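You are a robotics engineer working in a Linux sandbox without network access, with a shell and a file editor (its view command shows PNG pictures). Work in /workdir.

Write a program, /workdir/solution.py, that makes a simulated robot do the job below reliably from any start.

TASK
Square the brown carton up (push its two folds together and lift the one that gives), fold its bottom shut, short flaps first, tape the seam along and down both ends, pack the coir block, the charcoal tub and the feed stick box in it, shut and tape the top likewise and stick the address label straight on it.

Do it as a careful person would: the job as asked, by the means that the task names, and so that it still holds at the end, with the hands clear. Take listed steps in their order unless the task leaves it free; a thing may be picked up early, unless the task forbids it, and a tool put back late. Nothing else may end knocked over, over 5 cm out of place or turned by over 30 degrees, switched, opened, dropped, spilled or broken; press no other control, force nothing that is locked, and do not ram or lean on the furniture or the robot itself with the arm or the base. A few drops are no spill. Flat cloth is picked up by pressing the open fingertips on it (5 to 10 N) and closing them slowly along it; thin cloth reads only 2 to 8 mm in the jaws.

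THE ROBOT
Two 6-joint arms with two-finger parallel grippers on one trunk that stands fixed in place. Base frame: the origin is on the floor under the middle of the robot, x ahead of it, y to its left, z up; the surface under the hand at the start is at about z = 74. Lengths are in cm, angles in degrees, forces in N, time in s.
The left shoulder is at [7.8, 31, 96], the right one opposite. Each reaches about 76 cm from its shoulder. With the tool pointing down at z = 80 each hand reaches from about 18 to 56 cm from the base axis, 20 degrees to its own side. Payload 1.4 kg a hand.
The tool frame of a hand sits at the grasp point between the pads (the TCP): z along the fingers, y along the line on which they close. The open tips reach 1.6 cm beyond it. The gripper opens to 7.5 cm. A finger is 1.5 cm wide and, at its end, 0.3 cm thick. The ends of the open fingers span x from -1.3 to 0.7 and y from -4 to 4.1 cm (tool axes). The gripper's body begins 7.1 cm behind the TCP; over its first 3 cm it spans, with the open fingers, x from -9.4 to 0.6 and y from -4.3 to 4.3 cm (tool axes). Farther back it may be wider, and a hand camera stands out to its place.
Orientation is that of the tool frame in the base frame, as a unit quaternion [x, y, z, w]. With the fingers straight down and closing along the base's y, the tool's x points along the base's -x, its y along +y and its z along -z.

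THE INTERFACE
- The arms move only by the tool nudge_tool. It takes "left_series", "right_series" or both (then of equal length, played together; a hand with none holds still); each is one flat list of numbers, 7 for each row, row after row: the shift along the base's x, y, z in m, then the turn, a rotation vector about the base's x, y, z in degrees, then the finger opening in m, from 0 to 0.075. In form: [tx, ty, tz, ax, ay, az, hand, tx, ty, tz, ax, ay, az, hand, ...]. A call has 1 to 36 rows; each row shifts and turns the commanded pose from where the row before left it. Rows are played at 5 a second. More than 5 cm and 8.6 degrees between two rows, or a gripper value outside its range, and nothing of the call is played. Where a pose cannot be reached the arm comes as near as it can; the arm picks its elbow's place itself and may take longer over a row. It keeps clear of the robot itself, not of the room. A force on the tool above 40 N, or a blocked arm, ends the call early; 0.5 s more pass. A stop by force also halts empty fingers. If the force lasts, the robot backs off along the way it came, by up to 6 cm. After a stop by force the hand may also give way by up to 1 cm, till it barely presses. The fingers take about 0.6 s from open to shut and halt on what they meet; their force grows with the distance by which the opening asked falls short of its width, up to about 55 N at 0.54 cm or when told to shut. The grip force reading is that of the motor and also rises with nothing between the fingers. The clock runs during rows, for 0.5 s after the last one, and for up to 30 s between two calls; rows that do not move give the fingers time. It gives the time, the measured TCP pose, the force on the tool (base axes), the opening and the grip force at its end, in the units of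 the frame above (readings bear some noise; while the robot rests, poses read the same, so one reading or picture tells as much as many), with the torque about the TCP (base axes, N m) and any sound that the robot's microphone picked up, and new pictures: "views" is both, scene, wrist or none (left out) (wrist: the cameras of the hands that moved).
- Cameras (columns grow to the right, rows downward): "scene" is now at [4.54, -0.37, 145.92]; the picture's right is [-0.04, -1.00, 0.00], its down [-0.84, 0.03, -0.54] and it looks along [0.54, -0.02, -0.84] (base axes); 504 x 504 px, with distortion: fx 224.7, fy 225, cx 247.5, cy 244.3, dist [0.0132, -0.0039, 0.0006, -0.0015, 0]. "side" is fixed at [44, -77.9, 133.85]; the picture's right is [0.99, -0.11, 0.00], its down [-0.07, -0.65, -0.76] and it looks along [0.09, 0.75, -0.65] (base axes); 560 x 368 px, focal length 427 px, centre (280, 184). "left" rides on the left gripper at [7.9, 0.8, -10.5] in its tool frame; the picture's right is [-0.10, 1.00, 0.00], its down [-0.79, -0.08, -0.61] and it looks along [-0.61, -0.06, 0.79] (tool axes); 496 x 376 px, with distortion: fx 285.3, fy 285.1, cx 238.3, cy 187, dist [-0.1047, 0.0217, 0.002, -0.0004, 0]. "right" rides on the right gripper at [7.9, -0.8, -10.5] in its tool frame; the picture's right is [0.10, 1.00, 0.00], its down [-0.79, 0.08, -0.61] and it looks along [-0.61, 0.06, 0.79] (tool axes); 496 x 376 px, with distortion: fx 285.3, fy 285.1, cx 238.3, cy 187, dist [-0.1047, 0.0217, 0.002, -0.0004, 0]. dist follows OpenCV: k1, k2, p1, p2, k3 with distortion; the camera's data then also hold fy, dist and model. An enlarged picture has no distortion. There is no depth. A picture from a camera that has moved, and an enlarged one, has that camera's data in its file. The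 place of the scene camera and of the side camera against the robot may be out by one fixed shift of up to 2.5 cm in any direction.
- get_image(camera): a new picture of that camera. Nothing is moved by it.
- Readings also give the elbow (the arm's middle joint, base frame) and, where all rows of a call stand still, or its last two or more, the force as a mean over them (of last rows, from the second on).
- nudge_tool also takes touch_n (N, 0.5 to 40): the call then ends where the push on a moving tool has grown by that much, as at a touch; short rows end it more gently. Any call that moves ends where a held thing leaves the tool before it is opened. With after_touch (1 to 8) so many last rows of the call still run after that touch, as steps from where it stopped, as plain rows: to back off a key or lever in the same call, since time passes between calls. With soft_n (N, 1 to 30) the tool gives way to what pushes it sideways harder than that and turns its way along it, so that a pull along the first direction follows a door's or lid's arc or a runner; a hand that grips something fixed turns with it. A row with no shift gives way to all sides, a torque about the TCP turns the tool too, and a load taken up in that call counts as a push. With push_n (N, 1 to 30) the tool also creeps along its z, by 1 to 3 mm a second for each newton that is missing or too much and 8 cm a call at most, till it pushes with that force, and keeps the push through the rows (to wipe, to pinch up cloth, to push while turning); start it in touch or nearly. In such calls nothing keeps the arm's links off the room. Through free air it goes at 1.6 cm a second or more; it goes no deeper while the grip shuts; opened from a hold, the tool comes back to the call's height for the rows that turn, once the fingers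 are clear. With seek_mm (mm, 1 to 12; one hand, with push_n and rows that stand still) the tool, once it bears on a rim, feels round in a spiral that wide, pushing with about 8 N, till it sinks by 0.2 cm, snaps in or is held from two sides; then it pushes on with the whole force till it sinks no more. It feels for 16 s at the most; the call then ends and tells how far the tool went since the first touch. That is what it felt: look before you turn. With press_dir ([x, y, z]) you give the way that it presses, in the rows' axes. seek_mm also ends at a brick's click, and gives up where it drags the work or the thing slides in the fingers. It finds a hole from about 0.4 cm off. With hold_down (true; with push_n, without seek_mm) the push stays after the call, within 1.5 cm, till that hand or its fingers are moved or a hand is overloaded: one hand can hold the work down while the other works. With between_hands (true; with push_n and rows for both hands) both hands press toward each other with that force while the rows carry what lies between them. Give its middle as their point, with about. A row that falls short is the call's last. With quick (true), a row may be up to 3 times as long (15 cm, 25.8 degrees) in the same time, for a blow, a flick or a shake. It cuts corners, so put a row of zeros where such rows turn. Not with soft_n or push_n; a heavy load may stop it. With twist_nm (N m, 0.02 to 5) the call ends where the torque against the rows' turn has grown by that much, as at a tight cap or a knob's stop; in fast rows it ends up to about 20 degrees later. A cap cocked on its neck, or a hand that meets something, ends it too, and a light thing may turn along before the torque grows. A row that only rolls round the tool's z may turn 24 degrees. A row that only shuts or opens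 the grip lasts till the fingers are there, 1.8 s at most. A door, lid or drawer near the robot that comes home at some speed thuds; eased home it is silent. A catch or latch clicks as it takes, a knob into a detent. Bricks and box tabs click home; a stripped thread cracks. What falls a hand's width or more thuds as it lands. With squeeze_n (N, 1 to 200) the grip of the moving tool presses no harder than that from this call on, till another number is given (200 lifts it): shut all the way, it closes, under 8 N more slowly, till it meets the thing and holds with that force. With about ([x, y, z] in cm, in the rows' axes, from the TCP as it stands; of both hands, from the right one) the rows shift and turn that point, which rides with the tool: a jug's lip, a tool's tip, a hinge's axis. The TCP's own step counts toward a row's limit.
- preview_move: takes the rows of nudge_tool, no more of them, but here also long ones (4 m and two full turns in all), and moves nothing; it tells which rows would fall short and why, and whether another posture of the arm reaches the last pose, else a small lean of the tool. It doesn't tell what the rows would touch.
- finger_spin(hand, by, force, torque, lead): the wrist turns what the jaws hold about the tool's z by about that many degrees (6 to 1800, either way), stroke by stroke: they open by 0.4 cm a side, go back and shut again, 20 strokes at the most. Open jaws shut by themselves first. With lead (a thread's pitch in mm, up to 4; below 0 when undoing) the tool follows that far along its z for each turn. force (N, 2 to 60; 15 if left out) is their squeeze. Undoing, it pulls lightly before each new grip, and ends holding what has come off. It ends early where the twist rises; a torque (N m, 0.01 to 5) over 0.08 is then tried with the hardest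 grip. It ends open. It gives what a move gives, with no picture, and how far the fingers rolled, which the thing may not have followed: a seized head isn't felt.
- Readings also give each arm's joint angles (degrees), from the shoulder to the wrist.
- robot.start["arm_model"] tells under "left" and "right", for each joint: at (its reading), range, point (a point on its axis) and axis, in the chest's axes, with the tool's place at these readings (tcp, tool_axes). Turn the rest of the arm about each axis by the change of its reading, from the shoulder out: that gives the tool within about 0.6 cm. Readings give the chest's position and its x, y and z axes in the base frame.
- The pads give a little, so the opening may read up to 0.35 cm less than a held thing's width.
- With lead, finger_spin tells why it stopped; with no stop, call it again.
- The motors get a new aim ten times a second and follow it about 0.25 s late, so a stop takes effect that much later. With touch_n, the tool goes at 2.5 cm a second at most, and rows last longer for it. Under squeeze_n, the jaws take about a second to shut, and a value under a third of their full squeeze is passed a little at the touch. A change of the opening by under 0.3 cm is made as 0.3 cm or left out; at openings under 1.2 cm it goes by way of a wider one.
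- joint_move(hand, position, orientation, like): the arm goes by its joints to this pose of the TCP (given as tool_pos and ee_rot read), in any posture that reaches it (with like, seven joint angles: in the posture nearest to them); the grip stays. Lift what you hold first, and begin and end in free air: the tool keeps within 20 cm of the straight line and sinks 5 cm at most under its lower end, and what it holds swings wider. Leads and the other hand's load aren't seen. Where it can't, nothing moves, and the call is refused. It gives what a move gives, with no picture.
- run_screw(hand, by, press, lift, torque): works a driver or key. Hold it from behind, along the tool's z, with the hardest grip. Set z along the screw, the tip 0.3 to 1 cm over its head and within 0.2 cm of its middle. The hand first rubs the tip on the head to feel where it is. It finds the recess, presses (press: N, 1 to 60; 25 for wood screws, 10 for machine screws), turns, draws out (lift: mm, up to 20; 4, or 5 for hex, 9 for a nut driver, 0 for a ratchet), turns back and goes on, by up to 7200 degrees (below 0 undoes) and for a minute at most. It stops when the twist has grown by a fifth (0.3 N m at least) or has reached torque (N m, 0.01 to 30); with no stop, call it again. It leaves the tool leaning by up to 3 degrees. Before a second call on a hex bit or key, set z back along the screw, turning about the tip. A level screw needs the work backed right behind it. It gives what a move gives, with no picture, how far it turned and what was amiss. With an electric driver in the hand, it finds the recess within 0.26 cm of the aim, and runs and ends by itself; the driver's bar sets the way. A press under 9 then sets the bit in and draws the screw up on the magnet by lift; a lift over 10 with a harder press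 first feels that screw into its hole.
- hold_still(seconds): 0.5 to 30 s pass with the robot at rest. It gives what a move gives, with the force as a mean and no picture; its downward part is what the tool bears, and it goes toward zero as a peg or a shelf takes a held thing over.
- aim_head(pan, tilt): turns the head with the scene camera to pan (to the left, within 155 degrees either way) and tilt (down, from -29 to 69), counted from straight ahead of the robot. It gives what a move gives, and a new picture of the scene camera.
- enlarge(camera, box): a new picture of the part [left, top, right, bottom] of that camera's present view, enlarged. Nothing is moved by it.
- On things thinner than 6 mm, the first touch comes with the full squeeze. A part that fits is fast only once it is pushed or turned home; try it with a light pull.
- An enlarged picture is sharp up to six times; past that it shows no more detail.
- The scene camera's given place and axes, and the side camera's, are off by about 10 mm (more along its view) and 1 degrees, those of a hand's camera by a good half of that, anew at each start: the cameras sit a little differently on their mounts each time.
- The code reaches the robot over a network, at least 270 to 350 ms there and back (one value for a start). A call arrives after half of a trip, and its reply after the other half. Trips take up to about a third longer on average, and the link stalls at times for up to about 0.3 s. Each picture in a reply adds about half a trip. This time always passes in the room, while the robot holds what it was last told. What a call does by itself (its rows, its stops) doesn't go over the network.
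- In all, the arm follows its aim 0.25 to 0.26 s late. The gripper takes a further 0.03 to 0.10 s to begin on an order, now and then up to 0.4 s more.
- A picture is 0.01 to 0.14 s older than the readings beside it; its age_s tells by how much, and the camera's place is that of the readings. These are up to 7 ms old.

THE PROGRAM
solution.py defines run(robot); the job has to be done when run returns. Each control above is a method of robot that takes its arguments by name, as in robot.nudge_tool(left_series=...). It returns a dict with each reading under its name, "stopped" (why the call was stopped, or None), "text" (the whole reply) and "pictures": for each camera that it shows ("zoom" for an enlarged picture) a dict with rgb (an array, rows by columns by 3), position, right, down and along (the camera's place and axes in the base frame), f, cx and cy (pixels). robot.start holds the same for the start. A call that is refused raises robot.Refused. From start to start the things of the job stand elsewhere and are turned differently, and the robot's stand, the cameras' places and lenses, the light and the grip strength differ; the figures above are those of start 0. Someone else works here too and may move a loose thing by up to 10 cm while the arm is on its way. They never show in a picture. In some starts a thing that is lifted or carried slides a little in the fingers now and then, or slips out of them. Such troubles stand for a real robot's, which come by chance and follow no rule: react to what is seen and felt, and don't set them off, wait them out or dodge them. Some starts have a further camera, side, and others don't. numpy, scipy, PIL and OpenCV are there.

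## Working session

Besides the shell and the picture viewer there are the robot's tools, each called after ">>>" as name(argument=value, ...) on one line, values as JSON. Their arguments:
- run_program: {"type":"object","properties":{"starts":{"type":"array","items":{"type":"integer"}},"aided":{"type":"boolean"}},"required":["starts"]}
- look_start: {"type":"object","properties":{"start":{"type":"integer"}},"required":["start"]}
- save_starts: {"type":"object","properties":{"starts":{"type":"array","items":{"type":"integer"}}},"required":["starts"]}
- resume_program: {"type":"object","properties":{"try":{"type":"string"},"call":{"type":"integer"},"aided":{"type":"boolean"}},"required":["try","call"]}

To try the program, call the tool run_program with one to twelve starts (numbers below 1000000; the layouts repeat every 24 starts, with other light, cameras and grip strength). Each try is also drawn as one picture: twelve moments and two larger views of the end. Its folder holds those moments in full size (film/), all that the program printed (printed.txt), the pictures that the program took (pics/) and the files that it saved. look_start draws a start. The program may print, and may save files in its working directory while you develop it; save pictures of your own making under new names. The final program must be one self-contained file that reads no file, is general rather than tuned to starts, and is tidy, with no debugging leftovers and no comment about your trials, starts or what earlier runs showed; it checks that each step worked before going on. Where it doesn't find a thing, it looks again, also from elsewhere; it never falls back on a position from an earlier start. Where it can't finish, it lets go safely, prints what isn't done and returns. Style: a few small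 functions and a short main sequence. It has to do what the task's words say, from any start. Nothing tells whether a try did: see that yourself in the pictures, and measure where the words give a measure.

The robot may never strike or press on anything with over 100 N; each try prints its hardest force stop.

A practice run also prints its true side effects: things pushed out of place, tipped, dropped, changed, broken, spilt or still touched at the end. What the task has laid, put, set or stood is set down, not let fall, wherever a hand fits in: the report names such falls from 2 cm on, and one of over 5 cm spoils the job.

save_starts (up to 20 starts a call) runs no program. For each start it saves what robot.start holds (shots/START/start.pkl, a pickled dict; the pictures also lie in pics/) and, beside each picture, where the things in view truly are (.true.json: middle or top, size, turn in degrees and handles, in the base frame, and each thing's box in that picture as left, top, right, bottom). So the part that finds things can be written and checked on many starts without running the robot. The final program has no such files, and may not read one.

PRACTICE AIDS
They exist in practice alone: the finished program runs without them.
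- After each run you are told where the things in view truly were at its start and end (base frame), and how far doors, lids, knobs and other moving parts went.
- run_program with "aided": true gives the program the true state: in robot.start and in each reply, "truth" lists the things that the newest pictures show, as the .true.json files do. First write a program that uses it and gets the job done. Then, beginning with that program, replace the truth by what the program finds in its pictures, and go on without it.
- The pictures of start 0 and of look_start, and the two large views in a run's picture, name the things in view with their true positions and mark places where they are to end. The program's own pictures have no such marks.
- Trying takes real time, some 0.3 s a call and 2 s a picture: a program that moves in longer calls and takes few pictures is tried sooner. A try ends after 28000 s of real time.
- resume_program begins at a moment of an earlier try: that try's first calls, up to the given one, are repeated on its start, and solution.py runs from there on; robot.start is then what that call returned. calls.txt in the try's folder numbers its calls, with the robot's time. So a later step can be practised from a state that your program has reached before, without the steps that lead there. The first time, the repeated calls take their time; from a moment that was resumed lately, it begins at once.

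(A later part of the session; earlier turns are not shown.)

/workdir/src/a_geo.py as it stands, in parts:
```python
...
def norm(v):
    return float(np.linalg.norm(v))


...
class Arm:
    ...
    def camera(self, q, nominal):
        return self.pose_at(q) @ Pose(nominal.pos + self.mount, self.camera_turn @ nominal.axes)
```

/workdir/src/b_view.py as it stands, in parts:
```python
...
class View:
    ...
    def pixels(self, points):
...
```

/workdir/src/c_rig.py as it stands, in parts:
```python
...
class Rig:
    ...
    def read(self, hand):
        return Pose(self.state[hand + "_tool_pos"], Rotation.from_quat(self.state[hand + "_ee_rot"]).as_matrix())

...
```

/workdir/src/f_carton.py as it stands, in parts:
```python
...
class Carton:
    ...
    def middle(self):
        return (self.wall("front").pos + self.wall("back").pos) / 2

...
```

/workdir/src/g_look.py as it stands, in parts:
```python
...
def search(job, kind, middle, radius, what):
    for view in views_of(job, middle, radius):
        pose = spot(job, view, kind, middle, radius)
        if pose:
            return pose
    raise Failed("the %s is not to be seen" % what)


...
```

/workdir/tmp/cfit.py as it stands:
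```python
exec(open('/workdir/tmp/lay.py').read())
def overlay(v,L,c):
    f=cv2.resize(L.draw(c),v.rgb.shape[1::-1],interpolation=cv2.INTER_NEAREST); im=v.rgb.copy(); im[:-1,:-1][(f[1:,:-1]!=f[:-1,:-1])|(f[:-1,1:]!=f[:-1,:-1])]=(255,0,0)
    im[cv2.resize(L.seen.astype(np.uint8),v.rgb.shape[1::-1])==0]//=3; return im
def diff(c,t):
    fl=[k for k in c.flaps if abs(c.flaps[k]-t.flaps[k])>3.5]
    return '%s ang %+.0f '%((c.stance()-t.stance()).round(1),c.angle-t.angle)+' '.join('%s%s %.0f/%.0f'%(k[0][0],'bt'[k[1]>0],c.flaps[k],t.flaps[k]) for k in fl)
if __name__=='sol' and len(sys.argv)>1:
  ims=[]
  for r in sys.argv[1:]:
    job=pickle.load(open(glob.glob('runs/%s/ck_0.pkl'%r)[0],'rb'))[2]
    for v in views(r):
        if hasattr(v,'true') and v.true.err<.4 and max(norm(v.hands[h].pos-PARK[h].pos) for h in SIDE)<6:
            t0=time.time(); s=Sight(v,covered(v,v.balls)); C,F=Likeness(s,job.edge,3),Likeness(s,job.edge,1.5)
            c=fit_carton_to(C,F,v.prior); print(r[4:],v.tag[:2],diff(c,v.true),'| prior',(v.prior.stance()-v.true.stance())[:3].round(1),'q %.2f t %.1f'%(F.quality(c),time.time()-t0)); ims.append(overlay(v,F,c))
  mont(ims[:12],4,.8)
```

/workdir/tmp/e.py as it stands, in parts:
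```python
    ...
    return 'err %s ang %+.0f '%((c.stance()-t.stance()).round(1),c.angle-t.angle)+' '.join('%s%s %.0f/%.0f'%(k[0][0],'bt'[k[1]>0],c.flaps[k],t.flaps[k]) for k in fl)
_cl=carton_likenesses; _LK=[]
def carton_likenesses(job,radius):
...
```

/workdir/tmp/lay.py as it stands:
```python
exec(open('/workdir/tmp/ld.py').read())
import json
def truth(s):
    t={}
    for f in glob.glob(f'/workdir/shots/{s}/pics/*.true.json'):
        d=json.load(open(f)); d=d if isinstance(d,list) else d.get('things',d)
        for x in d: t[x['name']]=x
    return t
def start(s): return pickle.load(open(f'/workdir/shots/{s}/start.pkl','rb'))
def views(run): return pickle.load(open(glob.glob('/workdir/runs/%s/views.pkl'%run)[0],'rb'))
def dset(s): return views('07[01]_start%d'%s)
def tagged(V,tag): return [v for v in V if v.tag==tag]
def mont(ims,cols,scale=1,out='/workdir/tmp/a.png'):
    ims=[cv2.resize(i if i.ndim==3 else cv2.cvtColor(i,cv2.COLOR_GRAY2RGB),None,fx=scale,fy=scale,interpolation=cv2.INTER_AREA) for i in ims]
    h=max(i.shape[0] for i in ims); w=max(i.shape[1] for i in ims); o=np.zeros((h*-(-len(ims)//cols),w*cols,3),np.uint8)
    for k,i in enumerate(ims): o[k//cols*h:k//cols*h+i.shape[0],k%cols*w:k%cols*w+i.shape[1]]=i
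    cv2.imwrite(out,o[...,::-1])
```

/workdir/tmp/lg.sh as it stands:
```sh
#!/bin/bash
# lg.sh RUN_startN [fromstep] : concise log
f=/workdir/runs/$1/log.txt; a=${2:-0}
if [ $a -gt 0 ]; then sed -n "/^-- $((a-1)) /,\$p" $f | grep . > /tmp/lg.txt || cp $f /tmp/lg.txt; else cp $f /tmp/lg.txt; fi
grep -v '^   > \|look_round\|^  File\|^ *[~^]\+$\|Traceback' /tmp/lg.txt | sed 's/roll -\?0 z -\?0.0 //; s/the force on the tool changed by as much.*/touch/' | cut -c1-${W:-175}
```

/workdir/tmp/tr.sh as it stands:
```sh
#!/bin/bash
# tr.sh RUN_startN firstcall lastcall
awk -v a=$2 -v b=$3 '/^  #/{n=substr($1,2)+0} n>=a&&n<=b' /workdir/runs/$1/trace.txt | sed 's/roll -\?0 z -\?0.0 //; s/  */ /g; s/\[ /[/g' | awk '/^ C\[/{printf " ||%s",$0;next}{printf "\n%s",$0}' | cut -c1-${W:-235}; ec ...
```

View /workdir/runs/074_start12/film.png

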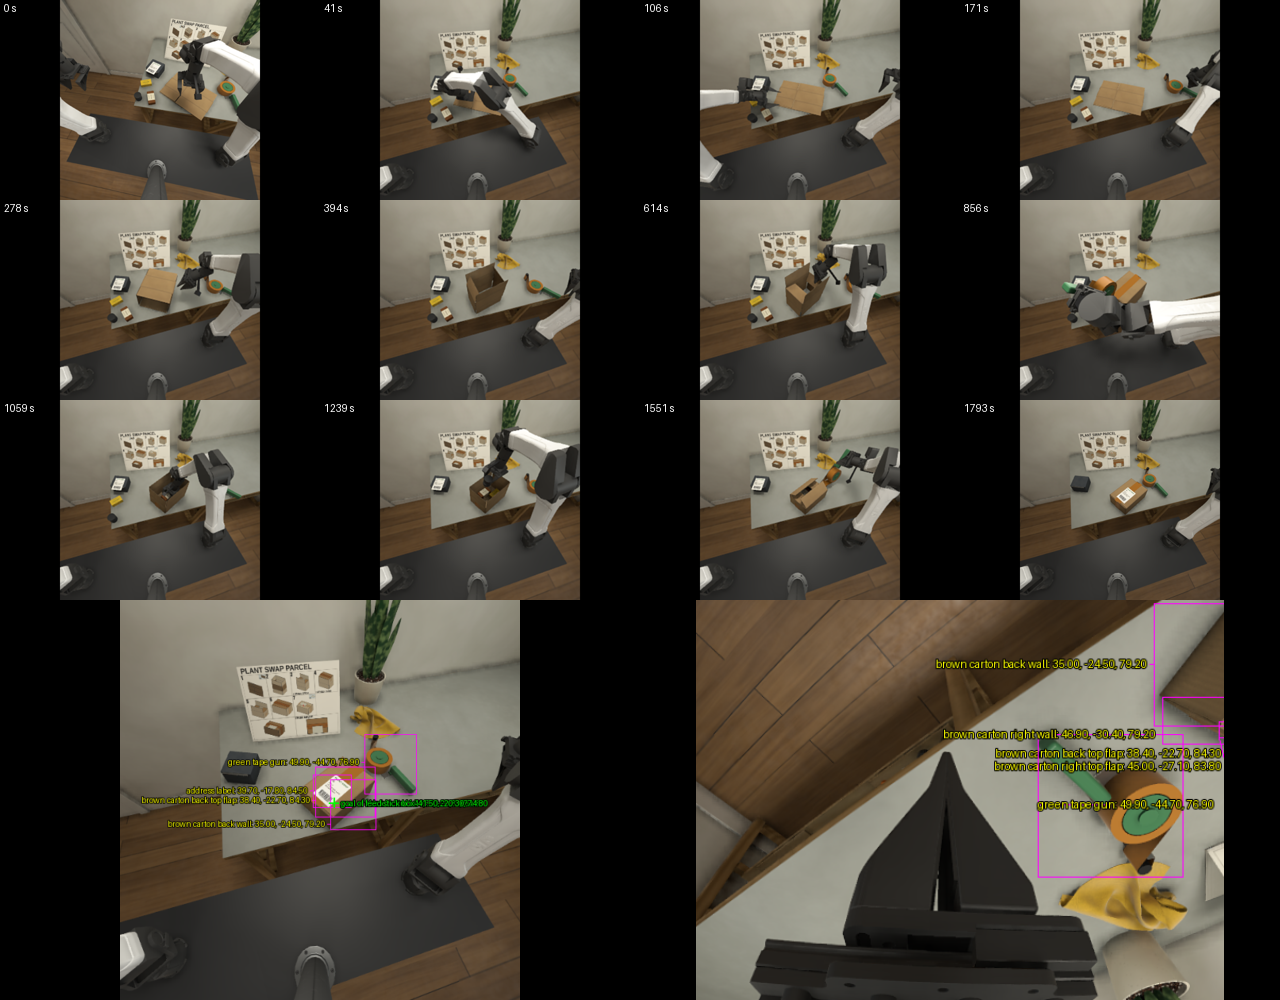

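```bash
cd /workdir; tmp/lg.sh 074_start8 2 | grep -v 'locate\|confirm:' | cut -c1-170; echo; tmp/lg.sh 074_start11 7 | cut -c1-170;  grep -h -A1 'held' runs/074_start{9,10,11,13,14,15}/log.txt | grep -v 'left the\|^--' | python -c "
import sys,re
L=sys.stdin.read().split('\n'); o=[]
for a,b in zip(L,L[1:]):
    if a.strip().startswith('held') and 'w0.2' not in a:
        f=max(re.findall(r'([lr][bt])=(\d+)',a),key=lambda x:int(x[1])); m=re.search(f[0]+r' \d+/(\d+)',b) or re.search(f[0]+r'=(\d+)',b)
        o.append('%s h%s %s>%s'%(f[0],a.split()[1],f[1],m and m.group(1)))
print(' | '.join(o))"
```

```text
-- 1 lay the tape gun ready done, call 53, t 157, real 160
    again P(40.6,-21.9,74.0;22) P(40.6,-22.0,74.0;21)
    again P(44.8,-22.4,74.0;-3) P(44.6,-22.3,74.0;-3)
    again P(44.8,-22.4,74.0;-3) P(44.8,-22.4,74.0;-4)
    saw C[ 44.7 -28.8  -3.8   0. ] ang 32  q0.96  err [-0.2  0.2 -0.3  0. ] ang +1 
    saw C[ 44.9 -28.1  -4.5   0. ] ang 86  q0.94  err [-0.   0.1 -0.   0. ] ang -0 
-- 2 square the carton up done, call 99, t 311, real 334
    saw C[ 45.5 -18.9  50.6  90. ] ang 82 bb=-6 rb=-2 q0.88 SEARCHED err [-0.3  0.3 -0.1  0.1] ang +0 
-- 3 stand it bottom up done, call 114, t 347, real 417
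    held 12 w0.26 F54 C[ 45.8 -18.8  50.3  90. ] roll 0 z -0.1 ang 83 bb=-6 fb=-4 lb=44
    saw C[ 45.4 -18.6  49.9  90. ] ang 84 bb=-6 lb=22 q0.88  err [-0.2  0.3 -0.1  0.2] ang +0 
    held 0 w0.26 F55 C[ 45.3 -18.5  51.1  89.9] roll -0 z -0.1 ang 83 bb=-6 lb=24 rb=44
    saw C[ 45.  -18.1  51.1  90. ] ang 83 bb=-6 lb=21 rb=20 q0.92  err [  9.9  -0.3 275.8  -0.6] ang +0 
    saw C[ 44.8 -21.9  50.2  90. ] ang 70 bb=-8 fb=-2 lb=15 rb=18 q0.87  err [-0.3  0.2 -0.8 -0.2] ang +1 
   no push a flap in (array([ 0.2,  0.7, -0.7]), array([-0.4,  0.7,  0.6])) [-0.81 -0.73 -0.35  0.46  1.52  0.95]
   no push a flap in (array([ 0.6,  0.8, -0.3]), array([-0.1,  0.4,  0.9])) [-0.51 -0.47 -0.17 -0.94 -0.34  0.8 ]
Trouble: found no way to push a flap in.
    saw C[ 44.9 -21.9  50.3  90. ] ang 70 bb=-8 fb=-2 lb=15 rb=18 q0.87  err [-0.2  0.2 -0.8 -0.2] ang +1 
    confirm gain 54 off 0.4 q0.64 err [-0.  -0.3 -1.2  0.1] ang -2 
    saw C[ 44.3 -20.3  50.3  90. ] ang 69 bb=-8 fb=-3 lb=15 rb=18 q0.90 SEARCHED err [-0.3  0.3 -0.2 -0.1] ang -0 
    saw C[  42.   -21.8 -243.1    0. ] ang 53 bb=-8 fb=-3 lb=54 rb=54 q0.75 SEARCHED err [-0.9  0.7  1.  -4.2] ang +0 fb -3/-22 lb 54/19
    confirm gain 205 off 1.9 q0.40 err [-1.9 -0.8  3.2 -3.3] ang +12 fb -3/-18 ft 0/-7 lb 54/25 rb 54/14
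Trouble: the carton was not under the hands.
    saw C[  43.   -19.7 -244.3    0. ] ang 38 bb=-8 fb=-3 lb=54 rb=54 q0.66 SEARCHED err [-1.4  1.   1.3 -3.7] ang +0 fb -3/-20 lb 54/24
   no square the carton 0 [-9.4  -9.28 -9.08 -8.17]
   no square the carton 0.3 [-10.01 -10.14 -10.32 -11.03]
Trouble: found no way to square the carton.
    saw C[  42.9  -19.9 -245.     0. ] ang 36 bb=-8 fb=-3 lb=54 rb=54 q0.67 SEARCHED err [-1.5  0.8  0.7 -3.7] ang -2 fb -3/-20 lb 54/24
)
    return job.space.best(leans, lambda lean: squaring_rooms(job, job.carton.pose, part, lean),
                          "square the carton", lambda lean: leans.index(lean) / 4, 1.5, -0.3)
    o=_best(options,rooms,what,*a,**k)
    raise Failed("found no way to " + what)
sol.Failed: found no way to square the carton

-- 6 tape the bottom done, call 267, t 902, real 1115
    saw C[ 49.1 -22.6  29.8 180. ] ang 88 bb=90 fb=90 lb=90 rb=90 q0.92  err [ 0.3 -0.1 -0.3  0.2] ang +0 
    saw C[ 47.9 -21.6  31.2 180. ] ang 88 bb=90 fb=90 lb=90 rb=90 q0.93 SEARCHED err [ 0.2 -0.  -0.6 -0.1] ang +0 
    saw C[ 48.1 -21.6  31.5 180. ] ang 88 bb=90 fb=90 lb=90 rb=90 q0.93 SEARCHED err [ 0.2 -0.  -0.1  0.1] ang +0 
    saw C[ 48.1 -21.6  31.  180. ] ang 88 bb=90 fb=90 lb=90 rb=90 q0.93 SEARCHED err [ 0.2 -0.1 -0.6  0.1] ang +0 
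    saw C[ 48.1 -21.7  31.4 180. ] ang 88 bb=90 fb=90 lb=90 rb=90 q0.94 SEARCHED err [ 0.3 -0.1 -0.7 -0.1] ang +0 
Trouble: the carton does not stand the right way up.
    saw C[ 48.1 -21.6  31.5 180. ] ang 89 bb=90 fb=90 lb=90 rb=90 q0.94  err [ 0.2 -0.1 -0.7 -0.1] ang +0 
    saw C[ 48.2 -21.7  31.2 180. ] ang 88 bb=90 fb=90 lb=90 rb=90 q0.93 SEARCHED err [ 0.2 -0.  -0.5  0. ] ang +0 
    saw C[ 48.2 -21.8  31.6 180. ] ang 88 bb=90 fb=90 lb=90 rb=90 q0.93 SEARCHED err [ 0.2 -0.1 -0.6  0.1] ang +0 
    saw C[ 48.2 -21.7  31.3 180. ] ang 88 bb=90 fb=90 lb=90 rb=90 q0.94 SEARCHED err [ 0.2 -0.1 -0.5 -0.1] ang +0 
    saw C[ 48.3 -21.9  31.5 180. ] ang 88 bb=90 fb=90 lb=90 rb=90 q0.93 SEARCHED err [ 0.2 -0.1 -0.7 -0.1] ang +0 
    saw C[ 48.3 -21.7  31.9 180. ] ang 88 bb=90 fb=90 lb=90 rb=90 q0.92 SEARCHED err [ 0.2 -0.  -0.3  0.2] ang +0 
Trouble: the carton does not stand the right way up.
    saw C[ 48.3 -21.7  31.9 180. ] ang 88 bb=90 fb=90 lb=90 rb=90 q0.93  err [ 0.2 -0.1 -0.3  0.2] ang +0 
    saw C[ 48.2 -21.8  32.  180. ] ang 88 bb=90 fb=90 lb=90 rb=90 q0.94 SEARCHED err [ 0.2 -0.1 -0.5 -0.1] ang +0 
    saw C[ 48.4 -21.9  31.8 180. ] ang 88 bb=90 fb=90 lb=90 rb=90 q0.93 SEARCHED err [ 0.2 -0.1 -0.5  0.2] ang +0 
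    saw C[ 48.6 -21.9  31.3 180. ] ang 88 bb=90 fb=90 lb=90 rb=90 q0.93 SEARCHED err [ 0.3 -0.  -0.6  0.1] ang +0 
    saw C[ 48.4 -21.9  32.5 180. ] ang 88 bb=90 fb=90 lb=90 rb=90 q0.93 SEARCHED err [ 0.3 -0.1 -0.5  0.1] ang +0 
    saw C[ 48.3 -21.8  32.8 180. ] ang 88 bb=90 fb=90 lb=90 rb=90 q0.93 SEARCHED err [ 0.2 -0.   0.  -0.1] ang +0 
Trouble: the carton does not stand the right way up.
    saw C[ 48.3 -21.8  32.8 180. ] ang 88 bb=90 fb=90 lb=90 rb=90 q0.93  err [ 0.2 -0.1 -0.  -0.1] ang +0 
    else: attempt(job,globals()[step.__name__],*args)
    return step(job, *arguments)
    raise Failed("the carton does not stand the right way up")
sol.Failed: the carton does not stand the right way up
lb h0 149>81 | lb h20 150>101 | lb h0 164>110 | rb h0 166>97 | lt h20 163>100 | rt h20 144>91 | lb h0 145>80 | lb h20 148>94 | lb h0 165>109 | rb h0 165>93 | lb h0 148>83 | lb h20 148>97 | lb h0 165>105 | rb h0 167>96 | lb h0 146>82 | lb h20 148>99 | lb h0 166>108 | rb h0 166>94 | lt h20 161>98 | rt h20 144>90 | lb h0 149>81 | lb h20 148>99 | lb h0 165>108 | rb h0 166>96 | lt h20 163>99 | rt h20 144>87 | lb h0 148>79 | lb h20 148>96 | lb h0 164>108 | rb h0 165>95 | lt h20 161>96 | rt h20 136>82
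```

```bash
cd /workdir; grep '> stand\|> clamp' runs/074_start8/log.txt | head -3; W=190 tmp/tr.sh 074_start8 100 111;  W=230 tmp/tr.sh 074_start8 139 151; for s in 9 10 11 12 13 14 15; do grep -B0 -A1 '> stand' runs/074_start$s/log.txt | cut -c1-90 | tr '\n' ' '; echo; done
```

```text
   > stand the carton up left -4 -60 -1 room 1.2 0s
   > clamp the carton (array([ 0. , -1. , -0.3]), array([-0. ,  0.3, -1. ])) room 3.5 0s
   > clamp the carton (array([ 0.8,  0.3, -0.6]), array([-0.3,  0.9, -0. ])) room 2.1 0s

 #100 t321 stand_up:1568 trav. L tip[30. -22.1 89.3] lag[-0.1 0. -0.3] F[-1. 3. 3.] w4.96 || C[44.9 -28.2 -4.3 -0. ] ang 86 
 #101 t323 stand_up:1569 move. L tip[35.3 -25.1 88.9] lag[0.1 0.1 -0.1] F[-1. 2. 1.] w4.96 || C[44.9 -28.2 -4.3 -0. ] ang 86 
 #103 t326 stand_up:1571 move. L tip[35.8 -25.4 92.1] lag[0.1 -0.2 0.7] F[2. -3. -2.] w0.27 || C[44.4 -28.1 -5. 3.8] roll -0 z -0.4 ang 82 bb=-18
 #104 t328 stand_up:1572 pinc. L tip[35.9 -25.4 92.1] lag[0.1 -0.2 0.7] F[0. -0. -1.] w0.27 || C[44.4 -28.1 -5. 3.8] roll -0 z -0.4 ang 82 bb=-18
 #105 t332 stand_up:1573 move. L tip[38. -25. 101.6] lag[-0.1 0. -0.5] F[3. -7. 0.] w0.26 || C[35.6 -28.2 29.1 65.5] roll 1 z -0.0 ang 82 bb=-8
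 #106 t338 stand_up:1574 move. L tip[47.9 -19.4 96.5] lag[-0.4 -0.3 0. ] F[2. -2. 3.] w0.26 || C[41.5 -25. 28.5 92. ] roll 0 z -0.1 ang 82 bb=-4
 #107 t340 stand_up:1575 set_. L tip[47.9 -19.5 96.5] lag[-0.4 -0.3 0.1] F[-1. 1. -1.] w2.95 || C[41.3 -25.1 28.3 90. ] roll 0 z -0.1 ang 82 bb=-5
 #108 t341 stand_up:1576 move. L tip[46.2 -15.3 98.4] lag[-0.1 0. -0.5] F[4. -5. 0.] w2.95 || C[41.3 -25.1 28.3 90. ] roll 0 z -0.1 ang 82 bb=-5
 #110 t347 see_carton:1325 park. L tip[23.6 41.9 97.3] lag[-0.2 0. -0.4] F[3. 1. 2.] w2.95 || C[45.8 -19.2 50.9 89.9] roll 0 z -0.1 ang 82 
 saw C[45.5 -18.9 50.6 90. ] ang 82 bb=-6 rb=-2 q0.88 SEARCHED err [-0.3 0.3 -0.1 0.1] ang +0 
-- 3 stand it bottom up done, call 114, t 347, real 417
 > fold a flap right 45 0 -20 -1 room 1.8 0s


 #140 t437 see_carton:1325 park. R tip[20.3 -55.1 98.3] lag[0. -0.1 -0.1] F[1. -3. 2.] w1.96 || C[35. -17.9 -224.7 90.6] roll -0 z -0.3 ang 84 
 saw C[45. -18.1 51.1 90. ] ang 83 bb=-6 lb=21 rb=20 q0.92 err [9.9 -0.3 275.8 -0.6] ang +0 
 > clamp the carton (array([0. , -1. , -0.3]), array([-0. , 0.3, -1. ])) room 3.5 0s
 > clamp the carton (array([0.8, 0.3, -0.6]), array([-0.3, 0.9, -0. ])) room 2.1 0s
 #143 t451 walk:1602 trav. L tip[33.4 -8.7 87.5] lag[-0.1 0.1 -0.2] F[-0. -0. 3.] w0.00 || C[45.3 -18.4 51.3 90. ] roll -0 z -0.1 ang 83 bb=-6 lb=24 rb=21
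 #144 t455 walk:1602 trav. R tip[55.4 -26.5 87.7] lag[0. -0. -0.] F[4. -3. -0.] w0.00 || C[45.3 -18.4 51.2 90. ] roll -0 z -0.1 ang 83 bb=-6 lb=24 rb=21
 #146 t459 walk:1604 clam. L tip[35.3 -10.3 87.6] lag[-0.2 0.1 -0.1] F[-2. 1. 1.] w0.00 R tip[53.5 -24.9 87.6] lag[-0. -0. -0.1] F[4. -3. -0.] w0.00 || C[44.4 -17.5 52.1 90. ] roll 0 z -0.1 ang 83 bb=-6 lb=24 rb=21
 #147 t461 walk:1605 clam. L tip[36.3 -11.2 89.5] lag[-0.4 0.1 -0.9] F[-3. 2. 0.] w0.00 R tip[51.4 -23.3 87.6] lag[0.5 -0.5 -0.7] F[4. -2. -1.] w0.00 || C[46.7 -14.8 71.4 87.2] roll 5 z -0.0 ang 58 bb=-8 fb=-8 lb=18 rb=19
 #148 t464 walk:1606 clam. L tip[36.7 -14.1 90.3] lag[-0.3 0. -0.5] F[-3. 5. 1.] w0.00 R tip[48.2 -29.2 87.7] lag[0.5 -0.5 -0.6] F[5. -4. -2.] w0.00 || C[45.7 -20. 57.7 86.6] roll 6 z -0.0 ang 56 bb=-9 fb=-8 lb=18 rb=18
 #149 t466 walk:1607 clam. L tip[36.7 -15.1 89.2] lag[-0.1 0.1 -0.3] F[-2. 2. 1.] w0.00 R tip[46.9 -32.8 87.8] lag[0.1 -0.1 -0.2] F[4. -1. -0.] w0.00 || C[45.2 -22.2 50.7 88.4] roll 3 z -0.0 ang 64 bb=-7 fb=-5 lb=17 rb=18
 #150 t468 walk:1608 clam. L tip[36.3 -14.5 87.6] lag[-0.1 -0.1 -0.1] F[0. -0. 2.] w0.00 R tip[47.9 -34.3 87.7] lag[-0. 0. 0.] F[-3. 3. 0.] w0.00 || C[45.1 -22.1 51. 90.1] roll -0 z -0.1 ang 70 bb=-7 fb=-4 lb=17 rb=18
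 #151 t469 walk:1609 clam. L tip[35. -12.2 87.3] lag[-0.1 0. -0.4] F[2. -3. -3.] w0.00 R tip[49.3 -36.6 87.6] lag[0.1 -0. -0.1] F[-4. 5. 0.] w0.00 || C[45.1 -22.1 51. 90.1] roll -0 z -0.1 ang 70 bb=-7 fb=-4 lb=17 rb=18

   > stand the carton up left -4 -50 -1 room 1.2 0s     saw C[ 41.7 -21.1  28.7  90. ] roll 0 z 0.0 ang 85 bb=-6 q0.90  err [-0.2  0.1 -1.  -0 
   > stand the carton up left -4 -60 -1 room 1.2 0s     saw C[ 43.  -22.6  17.8  90. ] roll 0 z 0.0 ang 84 bb=-6 fb=3 lb=3 q0.91  err [ 0.1  0 
   > stand the carton up left -4 -60 -1 room 1.2 0s     saw C[ 41.7 -24.8  27.   90. ] roll 0 z 0.0 ang 84 bb=-5 q0.92  err [ 0.1  0.1 -1.1  0 
   > stand the carton up left -4 -50 -1 room 1.2 0s     saw C[ 42.5 -17.6  16.4  90. ] roll 0 z 0.0 ang 81 bb=-3 q0.94  err [0.  0.3 0.1 0.1]  
   > stand the carton up left -4 -50 -1 room 1.2 0s     saw C[ 41.8 -21.1  28.3  90. ] roll 0 z 0.0 ang 85 bb=-5 rb=2 q0.92  err [-0.  -0.3 -0 
   > stand the carton up left -4 -60 -1 room 1.2 0s     saw C[ 41.9 -20.7  30.3  90. ] roll 0 z 0.0 ang 87 bb=-3 lb=2 q0.87  err [ 0.2 -0.3  0 
   > stand the carton up left -4 -60 -1 room 1.1 0s     saw C[ 45.9 -12.9  45.8  90. ] roll 0 z 0.0 ang 82 bb=-6 q0.90 SEARCHED no truth 
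```

```bash
cd /workdir; grep '> clamp' runs/074_start11/log.txt | sed -n 1,6p; W=200 tmp/tr.sh 074_start11 283 291; grep '> clamp' runs/074_start12/log.txt | tail -2;  W=200 tmp/tr.sh 074_start12 290 297
```

```text
   > clamp the carton (array([ 0. , -1. , -0.3]), array([ 0.9,  0.1, -0.4])) room 2.1 0s
   > clamp the carton (array([ 0.8,  0.3, -0.6]), array([0.3, 0.6, 0.8])) room 2.3 0s
   > clamp the carton (array([ 0.2, -0.9, -0.4]), array([1. , 0.2, 0.1])) room 2.0 0s
   > clamp the carton (array([ 0.8,  0.5, -0.2]), array([-0.4,  0.9,  0.3])) room 1.5 0s
   > clamp the carton (array([ 0.2, -0.9, -0.4]), array([1. , 0.2, 0.1])) room 2.0 0s
   > clamp the carton (array([ 0.8,  0.5, -0.2]), array([-0.4,  0.9,  0.3])) room 1.5 0s

 #283 t973 walk:1602 trav. R tip[53.2 -36.2 83.7] lag[0. 0.1 0. ] F[-4. 4. 2.] w0.00 || C[48.9 -22.5 30. 180. ] ang 87 bb=90 fb=90 lb=94
 #285 t976 walk:1604 clam. L tip[40.5 -14. 83.5] lag[0.1 0. -0.1] F[-1. 4. 0.] w0.00 R tip[52.1 -34.1 83.4] lag[0.2 -0. -0.2] F[2. -5. -1.] w0.00 || C[48.9 -22.5 29.9 180.1] ang 87 bb=90 fb=90 lb=94
 #286 t978 walk:1605 clam. L tip[40.6 -14.2 83.7] lag[0.3 2.3 -2.8] F[-7. 12. -1.] w0.00 R tip[52.2 -33.5 83.2] lag[1.1 -1.2 -0.6] F[7. -9. 0.] w0.00 || C[48.6 -22.5 31.3 180.1] roll 1 z 0.1 ang 87 bb
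 #287 t985 walk:1606 clam. L tip[32.4 -17.7 86.9] lag[-1.1 1.6 -3.4] F[-7. 10. 2.] w0.00 R tip[44.1 -36.8 86.1] lag[1.9 -1.8 -1.5] F[4. -8. 1.] w0.00 || C[41.8 -25. 33.2 180. ] roll 0 z 0.1 ang 87 bb=
 #288 t988 walk:1607 clam. L tip[38.3 -14.1 82.6] lag[-0.6 1.1 -2.2] F[-4. 7. 1.] w0.00 R tip[49.8 -33.6 82.2] lag[1.1 -1.2 -0.9] F[-2. -3. 2.] w0.00 || C[47.7 -21.5 31.6 180.1] roll 1 z 0.0 ang 87 bb
 #289 t990 walk:1608 clam. L tip[38.4 -13.9 82.3] lag[0.1 -0. -0.2] F[-0. 0. -0.] w0.00 R tip[50. -34. 82.4] lag[0.2 -0.1 -0.2] F[4. -2. -1.] w0.00 || C[47.7 -21.5 31.7 180.1] ang 87 bb=90 fb=90 lb=94
 #290 t992 walk:1609 clam. L tip[37.2 -11.9 82.2] lag[0.2 -0.2 -0.3] F[2. -3. -1.] w0.00 R tip[51.3 -36. 82.5] lag[0.2 0.1 -0. ] F[-8. 5. 1.] w0.00 || C[47.7 -21.5 31.7 180.1] ang 87 bb=90 fb=90 lb=94

   > clamp the carton (array([ 0. , -0.9, -0.5]), array([1., 0., 0.])) room 2.3 0s
   > clamp the carton (array([ 0.8,  0.5, -0.4]), array([-0. ,  0.7,  0.7])) room 1.9 0s

 #290 t952 walk:1602 trav. R tip[52.3 -31.6 83.5] lag[-0.1 0.2 -0.2] F[-4. 2. 2.] w0.00 || C[48.6 -18.4 27.8 180.1] ang 87 bb=90 fb=90 lb=95
 #292 t955 walk:1604 clam. L tip[39.9 -9.4 83.4] lag[-0.3 -0. -0.2] F[-2. 3. 0.] w0.00 R tip[51.2 -29.6 83.5] lag[-0. 0.1 -0.2] F[4. -5. -3.] w0.00 || C[48.4 -18.1 27.8 180.1] ang 87 bb=90 fb=90 lb=95
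 #293 t957 walk:1605 clam. L tip[40.1 -9.6 83.7] lag[-0.4 2.1 -3.5] F[-5. 11. -3.] w0.00 R tip[51.1 -29. 83.3] lag[1.2 -1.3 -0.5] F[7. -13. 1.] w0.00 || C[48.3 -18. 28.8 180.1] ang 87 bb=90 fb=90 lb=9
 #294 t964 walk:1606 clam. L tip[32.3 -13.4 86.4] lag[-1.6 1.3 -3.5] F[-8. 12. 0.] w0.00 R tip[43.9 -32.5 86.2] lag[2. -1.7 -1.6] F[2. -8. 1.] w0.00 || C[38.6 -22.9 31.5 229.6] ang 87 bb=90 fb=90 lb=9
 #295 t967 walk:1607 clam. L tip[38.1 -10.1 82.4] lag[-1.1 0.7 -2. ] F[-4. 7. 0.] w0.00 R tip[49.7 -29.5 82.3] lag[1.2 -1.1 -0.8] F[0. -5. 0.] w0.00 || C[42.8 -20.7 28.9 270. ] roll -1 z -0.0 ang 87 b
 #296 t969 walk:1608 clam. L tip[38.1 -10. 82.4] lag[-0.2 -0. -0.2] F[2. -0. 1.] w0.00 R tip[49.8 -29.9 82.4] lag[0. -0.1 -0.2] F[-7. 2. 2.] w0.00 || C[42.7 -20.6 28.5 270.1] roll -0 z -0.1 ang 87 bb=
 #297 t970 walk:1609 clam. L tip[36.9 -7.8 82.4] lag[-0.2 -0. -0.2] F[1. -2. -2.] w0.00 R tip[50.9 -31.9 82.5] lag[-0.2 0.2 -0.1] F[-5. 2. -0.] w0.00 || C[42.7 -20.6 28.5 270.1] roll -0 z -0.1 ang 87 
```

```bash
cd /workdir; for a in "10 336 346" "9 299 303" "9 501 504" "15 344 348"; do set -- $a; echo == $1; W=150 tmp/tr.sh 074_start$1 $2 $3 | grep -v '^ !!' | sed 's/||.*//' | cut -c1-150; done
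```

```text
== 10

 #339 t1102 pick_up:1126 trav. R tip[44.7 3.9 89.8] lag[-0.2 0.3 -0.2] F[2. 2. 3.] w6.81 
 #340 t1104 pick_up:1126 trav. R tip[46.6 5.8 82.1] lag[-0.1 0.3 -0.1] F[-3. -3. 0.] w6.81 
 confirm:1119 feed s P(46.1,5.8,74.0;90) err [-0. 0.] 0
 #342 t1107 pick_up:1128 feel. R tip[46.8 5.9 80.4] lag[0. 0. 0.] F[2. 3. 4.] w6.81 
 #343 t1109 pick_up:1128 feel. R tip[46.9 5.6 80.4] lag[0. 0. 0.] F[-4. -4. 1.] w6.81 
 #344 t1111 pick_up:1128 feel. R tip[47. 5.6 80.4] lag[0. 0. 0.] F[-4. -4. 1.] w6.81 
Trouble: the hand met something on its way to the feed stick box.
 #345 t1112 withdraw:868 move. L tip[23.9 41.9 100.7] lag[0. 0. 0.] F[-1. -0. -1.] w0.00 
 #346 t1113 back_off:2194 let_. R tip[47. 5.6 80.2] lag[-0. 0. -0.2] F[-2. -3. 1.] w7.50 

== 9

 #300 t1019 pick_up:1126 trav. L tip[27.6 3.1 82.8] lag[-0. 0.1 0.1] F[-2. 2. 0.] w7.18 
 confirm:1119 coir b P(27.5,3.2,74.0;53) err [-0.1 0.3] -1
 #302 t1024 pick_up:1128 feel. L tip[27.5 3.3 77.5] lag[0. 0. 0.] F[-0. -1. 3.] w7.18 
 #303 t1026 pick_up:1128 feel. L tip[27.6 3.3 77.5] lag[0. 0. 0.] F[-1. 1. 2.] w7.18 
Trouble: the hand met something on its way to the coir block.

== 9

 #501 t1695 pick_up:1126 trav. R tip[35.9 -68.2 82.2] lag[0. -0.1 0.2] F[-3. 4. -0.] w4.98
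 confirm:1119 tape g P(39.4,-63.4,74.0;36) err [0. 0.4] -1
 #503 t1700 pick_up:1128 feel. R tip[36.7 -67.6 76.5] lag[0. 0. 0.] F[-0. 0. 2.] w4.98 
 #504 t1701 pick_up:1128 feel. R tip[36.7 -67.5 76.6] lag[0. 0. 0.] F[-3. 5. 0.] w4.98 
Trouble: the hand met something on its way to the tape gun.

== 15

 #345 t1082 pick_up:1126 trav. L tip[45.7 12.5 82.1] lag[0.1 0.1 -0.1] F[-3. 0. 0.] w6.80 
 confirm:1119 feed s P(45.0,12.7,74.0;86) err [0. 0.2] 0
 #347 t1084 pick_up:1128 feel. L tip[45.5 12.8 80.9] lag[0. 0. 0.] F[-3. 1. 2.] w6.80 
 #348 t1086 pick_up:1128 feel. L tip[45.5 12.8 80.8] lag[0. 0. 0.] F[-2. -2. 3.] w6.80 
Trouble: the hand met something on its way to the feed stick box.
```

```bash
cd /workdir; grep -B4 -A4 'Trouble: the hand m' runs/074_start9/log.txt runs/074_start15/log.txt -h | grep -v '!!\|saw' | cut -c1-110; grep -B5 -A6 'left the tool.$' runs/074_start1{3,5}/log.txt -h | grep -v '!!\|saw' | cut -c1-110; tmp/lg.sh 074_start14 2 | sed -n '1,/^-- 2/p' | cut -c1-130
```

```text
   > bring the coir block near left P(27.6,3.0,74.0;53) P(0.0,0.0,3.3;0) -1.45 P(27.5,4.0,74.0;100) room 2.6 0
    confirm:1119  coir b P(27.5,3.2,74.0;53) err [-0.1  0.3] -1
Trouble: the hand met something on its way to the coir block.
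    locate:1085  coir b P(30.6,-1.3,74.0;51) err [0.1 0. ] -0
   > take the coir block P(30.6,-1.3,74.0;-129) room 1.3 0s
    confirm:1119  coir b P(30.4,-1.4,74.0;51) err [-0.1 -0.1] -0
--
   > move the tape gun 0 1 room 1.8 0s
    confirm:1119  tape g P(39.4,-63.4,74.0;36) err [0.  0.4] -1
Trouble: the hand met something on its way to the tape gun.
    locate:1085  tape g P(38.7,-64.0,74.0;37) err [-0.7 -0.2] -0
   > move the tape gun 0 1 room 1.8 0s
    confirm:1119  tape g P(39.4,-63.5,74.0;36) err [-0.   0.3] -1
--
   > bring the coir block near left P(34.1,8.0,74.0;178) P(0.0,0.0,3.3;0) -1.45 P(34.8,6.0,74.0;120) room 2.6 
    confirm:1119  coir b P(34.0,8.0,74.0;-3) err [ 0. -0.] -1
    again P(34.0,8.0,74.0;-3) None
    SECOND CONFIRM FAILED coir block
Trouble: the hand missed the coir block.
    locate:1085  coir b P(33.2,1.1,74.0;178) err [ 0.1 -0.2] 0
   > take the coir block P(33.2,1.1,74.0;178) room 2.7 0s
    confirm:1119  coir b P(32.9,1.3,74.0;177) err [-0.2  0. ] -1
--
   > bring the feed stick box near left P(45.3,12.4,74.0;86) P(0.0,0.0,2.7;-1) -1.02 P(38.8,10.0,74.0;120) roo
    confirm:1119  feed s P(45.0,12.7,74.0;86) err [0.  0.2] 0
Trouble: the hand met something on its way to the feed stick box.
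    locate:1085  feed s P(45.3,12.5,74.0;85) err [0.3 0. ] -1
   > bring the feed stick box near left P(45.3,12.5,74.0;85) P(0.0,0.0,2.7;-1) -1.02 P(34.8,8.0,74.0;140) room
    confirm:1119  feed s P(45.0,12.8,74.0;86) err [-0.   0.3] 0
Trouble: the hand met something on its way to the feed stick box.
    locate:1085  feed s P(45.2,12.5,74.0;86) err [0.2 0. ] 0
   > bring the feed stick box near left P(45.2,12.5,74.0;86) P(0.0,0.0,2.7;-1) -1.05 P(34.8,8.0,74.0;140) room
    confirm:1119  feed s P(45.0,12.7,74.0;86) err [0.  0.2] 0
--
   > move the tape gun 0 0 room 0.3 0s
    confirm:1119  tape g P(41.3,-64.3,74.0;46) err [0.7 0.4] 0
Trouble: the hand met something on its way to the tape gun.
    locate:1085  tape g P(40.7,-64.7,74.0;47) err [ 0.1 -0. ] 1
    locate:1085  tape g P(40.7,-64.7,74.0;47) err [0.1 0. ] 1
   > move the tape gun 0 0 room 0.2 0s
    locate:1085  tape g P(40.0,-52.9,74.0;-2) err [-0.4 -0.1] -0
   > move the tape gun 0 1 room 1.8 0s
    confirm:1119  tape g P(40.6,-52.9,74.0;-1) err [ 0.2 -0.1] 1
    confirm:1119  tape g P(40.7,-53.3,74.0;-2) err [ 0.3 -0.5] -0
Trouble: a move was stopped in row 14 (right hand): the held thing left the tool.
    locate:1085  tape g P(38.4,-63.1,74.0;29) err [-0.5 -0. ] -0
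   > move the tape gun 0 1 room 1.8 0s
    confirm:1119  tape g P(39.4,-63.3,74.0;29) err [ 0.5 -0.2] 0
    confirm:1119  tape g P(40.0,-63.1,74.0;29) err [ 1.1 -0. ] -0
    locate:1085  tape g P(38.1,-63.0,74.0;34) err [-0.5  0. ] -1
-- 1 lay the tape gun ready done, call 67, t 191, real 189
--
-- 12 fold the top's long flaps done, call 501, t 1562, real 2003
    locate:1085  tape g P(37.3,-63.9,74.0;35) err [-0.1 -0.1] 0
    confirm:1119  tape g P(37.1,-64.3,74.0;35) err [-0.3 -0.5] 0
    confirm:1119  tape g P(37.0,-64.2,74.0;36) err [-0.4 -0.4] 1
Trouble: a move was stopped in row 7 (right hand): the held thing left the tool.
    locate:1085  tape g P(40.6,-64.7,74.0;46) err [-0. -0.] 0
    locate:1085  tape g P(40.7,-64.6,74.0;47) err [0.1 0.1] 1
   > move the tape gun 0 0 room 0.3 0s
    confirm:1119  tape g P(41.3,-64.3,74.0;46) err [0.7 0.4] 0
-- 1 lay the tape gun ready done, call 53, t 168, real 173
    again P(39.5,-16.0,74.0;20) P(39.2,-16.0,74.0;20)
    again P(44.5,-16.2,74.0;7) P(44.4,-16.1,74.0;6)
    again P(44.5,-16.2,74.0;7) P(44.4,-16.1,74.0;6)
    saw C[ 47.2 -21.6  13.    0. ] ang 2  q0.94  err [ 0.3 -0.3 -0.4 -2.4] ang +0 
Trouble: the carton did not stay square.
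    again P(45.7,-14.2,74.0;14) P(45.5,-14.1,74.0;13)
    again P(45.5,-14.2,74.0;10) P(45.3,-14.1,74.0;9)
    again P(45.5,-14.2,74.0;10) P(45.3,-14.0,74.0;9)
    saw C[ 47.2 -20.3   9.    0. ] ang 29  q0.95  err [ 0.4 -0.2 -0.2 -0.9] ang +0 
    saw C[ 47.3 -19.9   8.4   0. ] ang 86  q0.88  err [ 0.5 -0.3  0.3  0.1] ang -1 
-- 2 square the carton up done, call 139, t 431, real 500
```

```bash
cd /workdir; cat tmp/rimt.py; cat tmp/ld.py tmp/vv.py
```

```text
exec(open('/workdir/tmp/lay.py').read())
ims=[]; res={}
_rs=rim_strength; LAST=[0]
def rim_strength(*a): LAST[0]=_rs(*a); return LAST[0]
class J:
    def hidden(s,view,point,carton):
        nearer=lambda at:norm(at-view.camera.pos)<norm(point-view.camera.pos)+1
        return covered(view,[b for b in view.balls if nearer(b[:3])])
rng=np.random.default_rng(0)
for r in sys.argv[1:]:
    for v in views(r):
        if ' confirm:' in v.tag or 'confirm_flat' in v.tag:
            if 'flat' in v.tag: n='flat'; kind=FLAT; b=v.prior.pose; T=flat_truth(v.truth) if 'brown carton back wall' in v.truth else b
            else:
                n=min(v.places,key=lambda n:norm(v.places[n].pos-v.hands[v.source].pos)); kind=KINDS[n]; b=v.places[n]
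                if TN[n] not in v.truth: continue
                T=thing_truth(n,v.truth)
            t0=time.time(); p=look_again(J(),v,kind,b); dt=time.time()-t0; s=LAST[0](p) if p else -1
            bad=[]
            for k in range(4):
                q=look_again(J(),v,kind,b+heading(rng.uniform(0,360))*rng.uniform(3,6)); bad.append(LAST[0](q) if q else 0)
            res.setdefault(n[:4],[]).append((s,norm((p or b).pos-T.pos),abs(wrap(bearing((p or b).axes[:,0])-bearing(T.axes[:,0]),180))*(n!=TUB),max(bad),dt))
            if s<.5 or res[n[:4]][-1][1]>.8 or max(bad):
                im=v.rgb.copy()
                for x in v.pixels((p or b)@kind.rim.points): cv2.circle(im,tuple(int(a) for a in x),1,(255,0,0),-1)
                cv2.putText(im,'%s %d %.2f %.2f'%(r[9:],v.call,s,max(bad)),(3,20),0,.7,(0,255,0),2); ims.append(im)
for n,R in res.items():
    R=np.array(R); print(n,len(R),'strength',np.sort(R[:,0])[:6],'err',np.sort(R[:,1])[-4:],np.sort(R[:,2])[-3:],'bad',np.sort(R[:,3])[-4:],'t%.1f'%R[:,4].max())
if ims: mont(ims[:16],4,.65)
import glob,sys,types,pickle
__name__='sol'
exec(''.join(open(f).read() for f in sorted(glob.glob('/workdir/src/[a-y]_*.py'))+['/workdir/src/dev1.py']))
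m=types.ModuleType('sol'); m.__dict__.update(globals()); sys.modules['sol']=m
def ck(run,name): return pickle.load(open(glob.glob('/workdir/runs/%s*/ck_%s.pkl'%(run,name))[0],'rb'))[2]
"""vv.py RUN_startN regex|calls... : montage of the views whose tag matches, with the model's hand balls"""
exec(open('/workdir/tmp/cfit.py').read().split("if __name__")[0])
import re
def show(v,balls=True,k=1):
    im=cv2.resize(v.rgb,None,fx=k,fy=k,interpolation=cv2.INTER_CUBIC)
    if balls and v.source=='scene':
        for h,p in v.hands.items():
            for b in v.balls:
                if b[3]<.6:
                    d=(v.camera.inverse()@b[:3])[2]; cv2.circle(im,tuple(int(x) for x in v.pixels(b[:3])*k),max(1,int(k*v.focal[0]*b[3]/d)),(0,255,255),1)
    cv2.putText(im,'%d %s'%(v.call,v.tag[:22]),(3,14),0,.5,(255,255,0),1); return im
if __name__=='sol' and len(sys.argv)>2:
    ims=[]
    for a in sys.argv[1:]:
        if '_start' in a: V=views(a)
        elif a[0]=='+': continue
        else: ims+=[show(v) for v in V if (str(v.call)==a if a.isdigit() else re.search(a,v.tag+' '+v.source))]
    n=len(ims); print(n); mont(ims[:16],min(n,2 if n<5 else 3 if n<10 else 4),1.2 if n<5 else .85 if n<10 else .65)
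```

```bash
cd /workdir; python tmp/rimt.py 074_start9 074_start10 074_start12 074_start13 074_start14 074_start15 2>&1 | tail -8
```

```text
tape 52 strength [-1.   -1.    0.44  0.45  0.46  0.46] err [1.17 1.34 1.66 2.03] [1.51 1.57 1.95] bad [0. 0. 0. 0.] t0.8
flat 19 strength [0.51 0.66 0.7  0.7  0.7  0.71] err [0.4  0.41 0.42 0.44] [0.57 0.57 0.69] bad [0. 0. 0. 0.] t0.9
coir 19 strength [-1.   -1.   -1.    0.52  0.57  0.59] err [ 0.85  6.73 26.61 26.61] [ 1.99 47.15 47.15] bad [0. 0. 0. 0.] t0.6
feed 21 strength [0.7  0.77 0.81 0.83 0.86 0.88] err [0.55 0.55 0.66 0.73] [1.32 1.38 1.44] bad [0. 0. 0. 0.] t0.6
char 14 strength [0.77 0.79 0.83 0.84 0.87 0.87] err [0.58 0.58 0.58 0.62] [0. 0. 0.] bad [0. 0. 0. 0.] t0.2
addr 7 strength [0.85 0.86 0.93 0.93 0.94 0.94] err [0.25 0.44 0.49 0.55] [1.16 1.34 1.75] bad [0. 0. 0. 0.] t0.7
```

View /workdir/tmp/a.png

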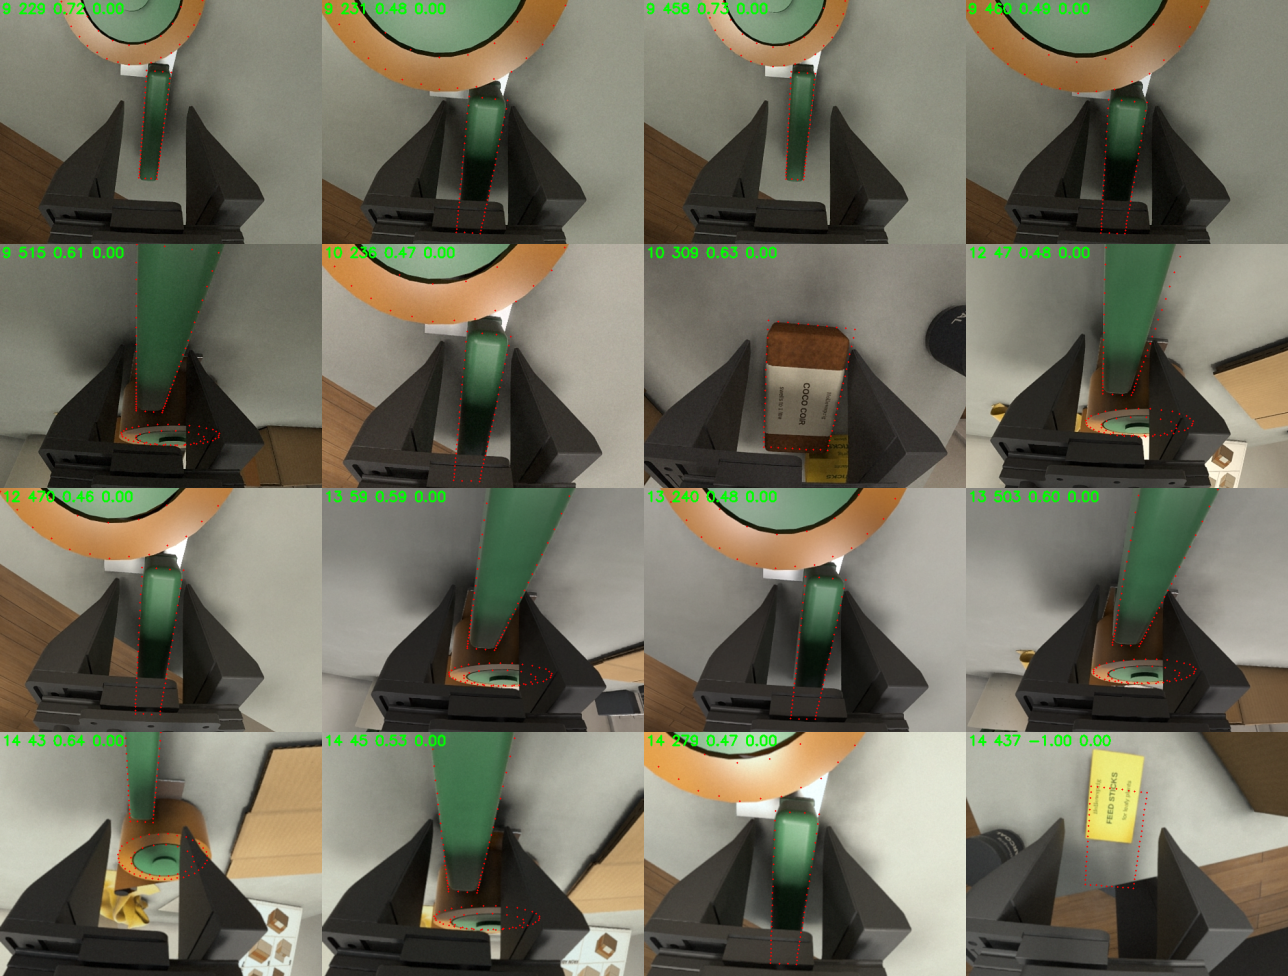

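```bash
cd /workdir; cat > tmp/tv.py <<'EOF'
exec(open('/workdir/tmp/lay.py').read())
ims=[]
for r in sys.argv[1:]:
    V=views(r)
    for st in('6','13'):
        W=[v for v in V if v.tag.startswith(st+' carton_lik')]
        if W:
            v=W[-1]; c=v.prior; p=v.pixels(c.middle()+Z*3); k=int(15*v.focal[0]/norm(c.middle()-v.camera.pos))
            im=cv2.resize(cv2.getRectSubPix(v.rgb,(2*k,2*k),tuple(p)),(320,320),interpolation=cv2.INTER_CUBIC); cv2.putText(im,r[9:]+' '+st,(3,20),0,.7,(0,255,0),2); ims.append(im)
mont(ims,4,1)
EOF
python tmp/tv.py 074_start{9,12,13,14,15,10,11}; ls runs/074_start12/ runs/074_start12/film
```

```text
runs/074_start12/:
calls.txt
ck_0.pkl
ck_1.pkl
ck_10.pkl
ck_11.pkl
ck_12.pkl
ck_13.pkl
ck_14.pkl
ck_15.pkl
ck_2.pkl
ck_3.pkl
ck_4.pkl
ck_5.pkl
ck_6.pkl
ck_7.pkl
ck_8.pkl
ck_9.pkl
film
film.png
log.txt
pics
printed.txt
solution.py
trace.txt
views.pkl

runs/074_start12/film:
00_0s.png
01_41s.png
02_106s.png
03_171s.png
04_278s.png
05_394s.png
06_614s.png
07_856s.png
08_1059s.png
09_1239s.png
10_1551s.png
11_1793s.png
```

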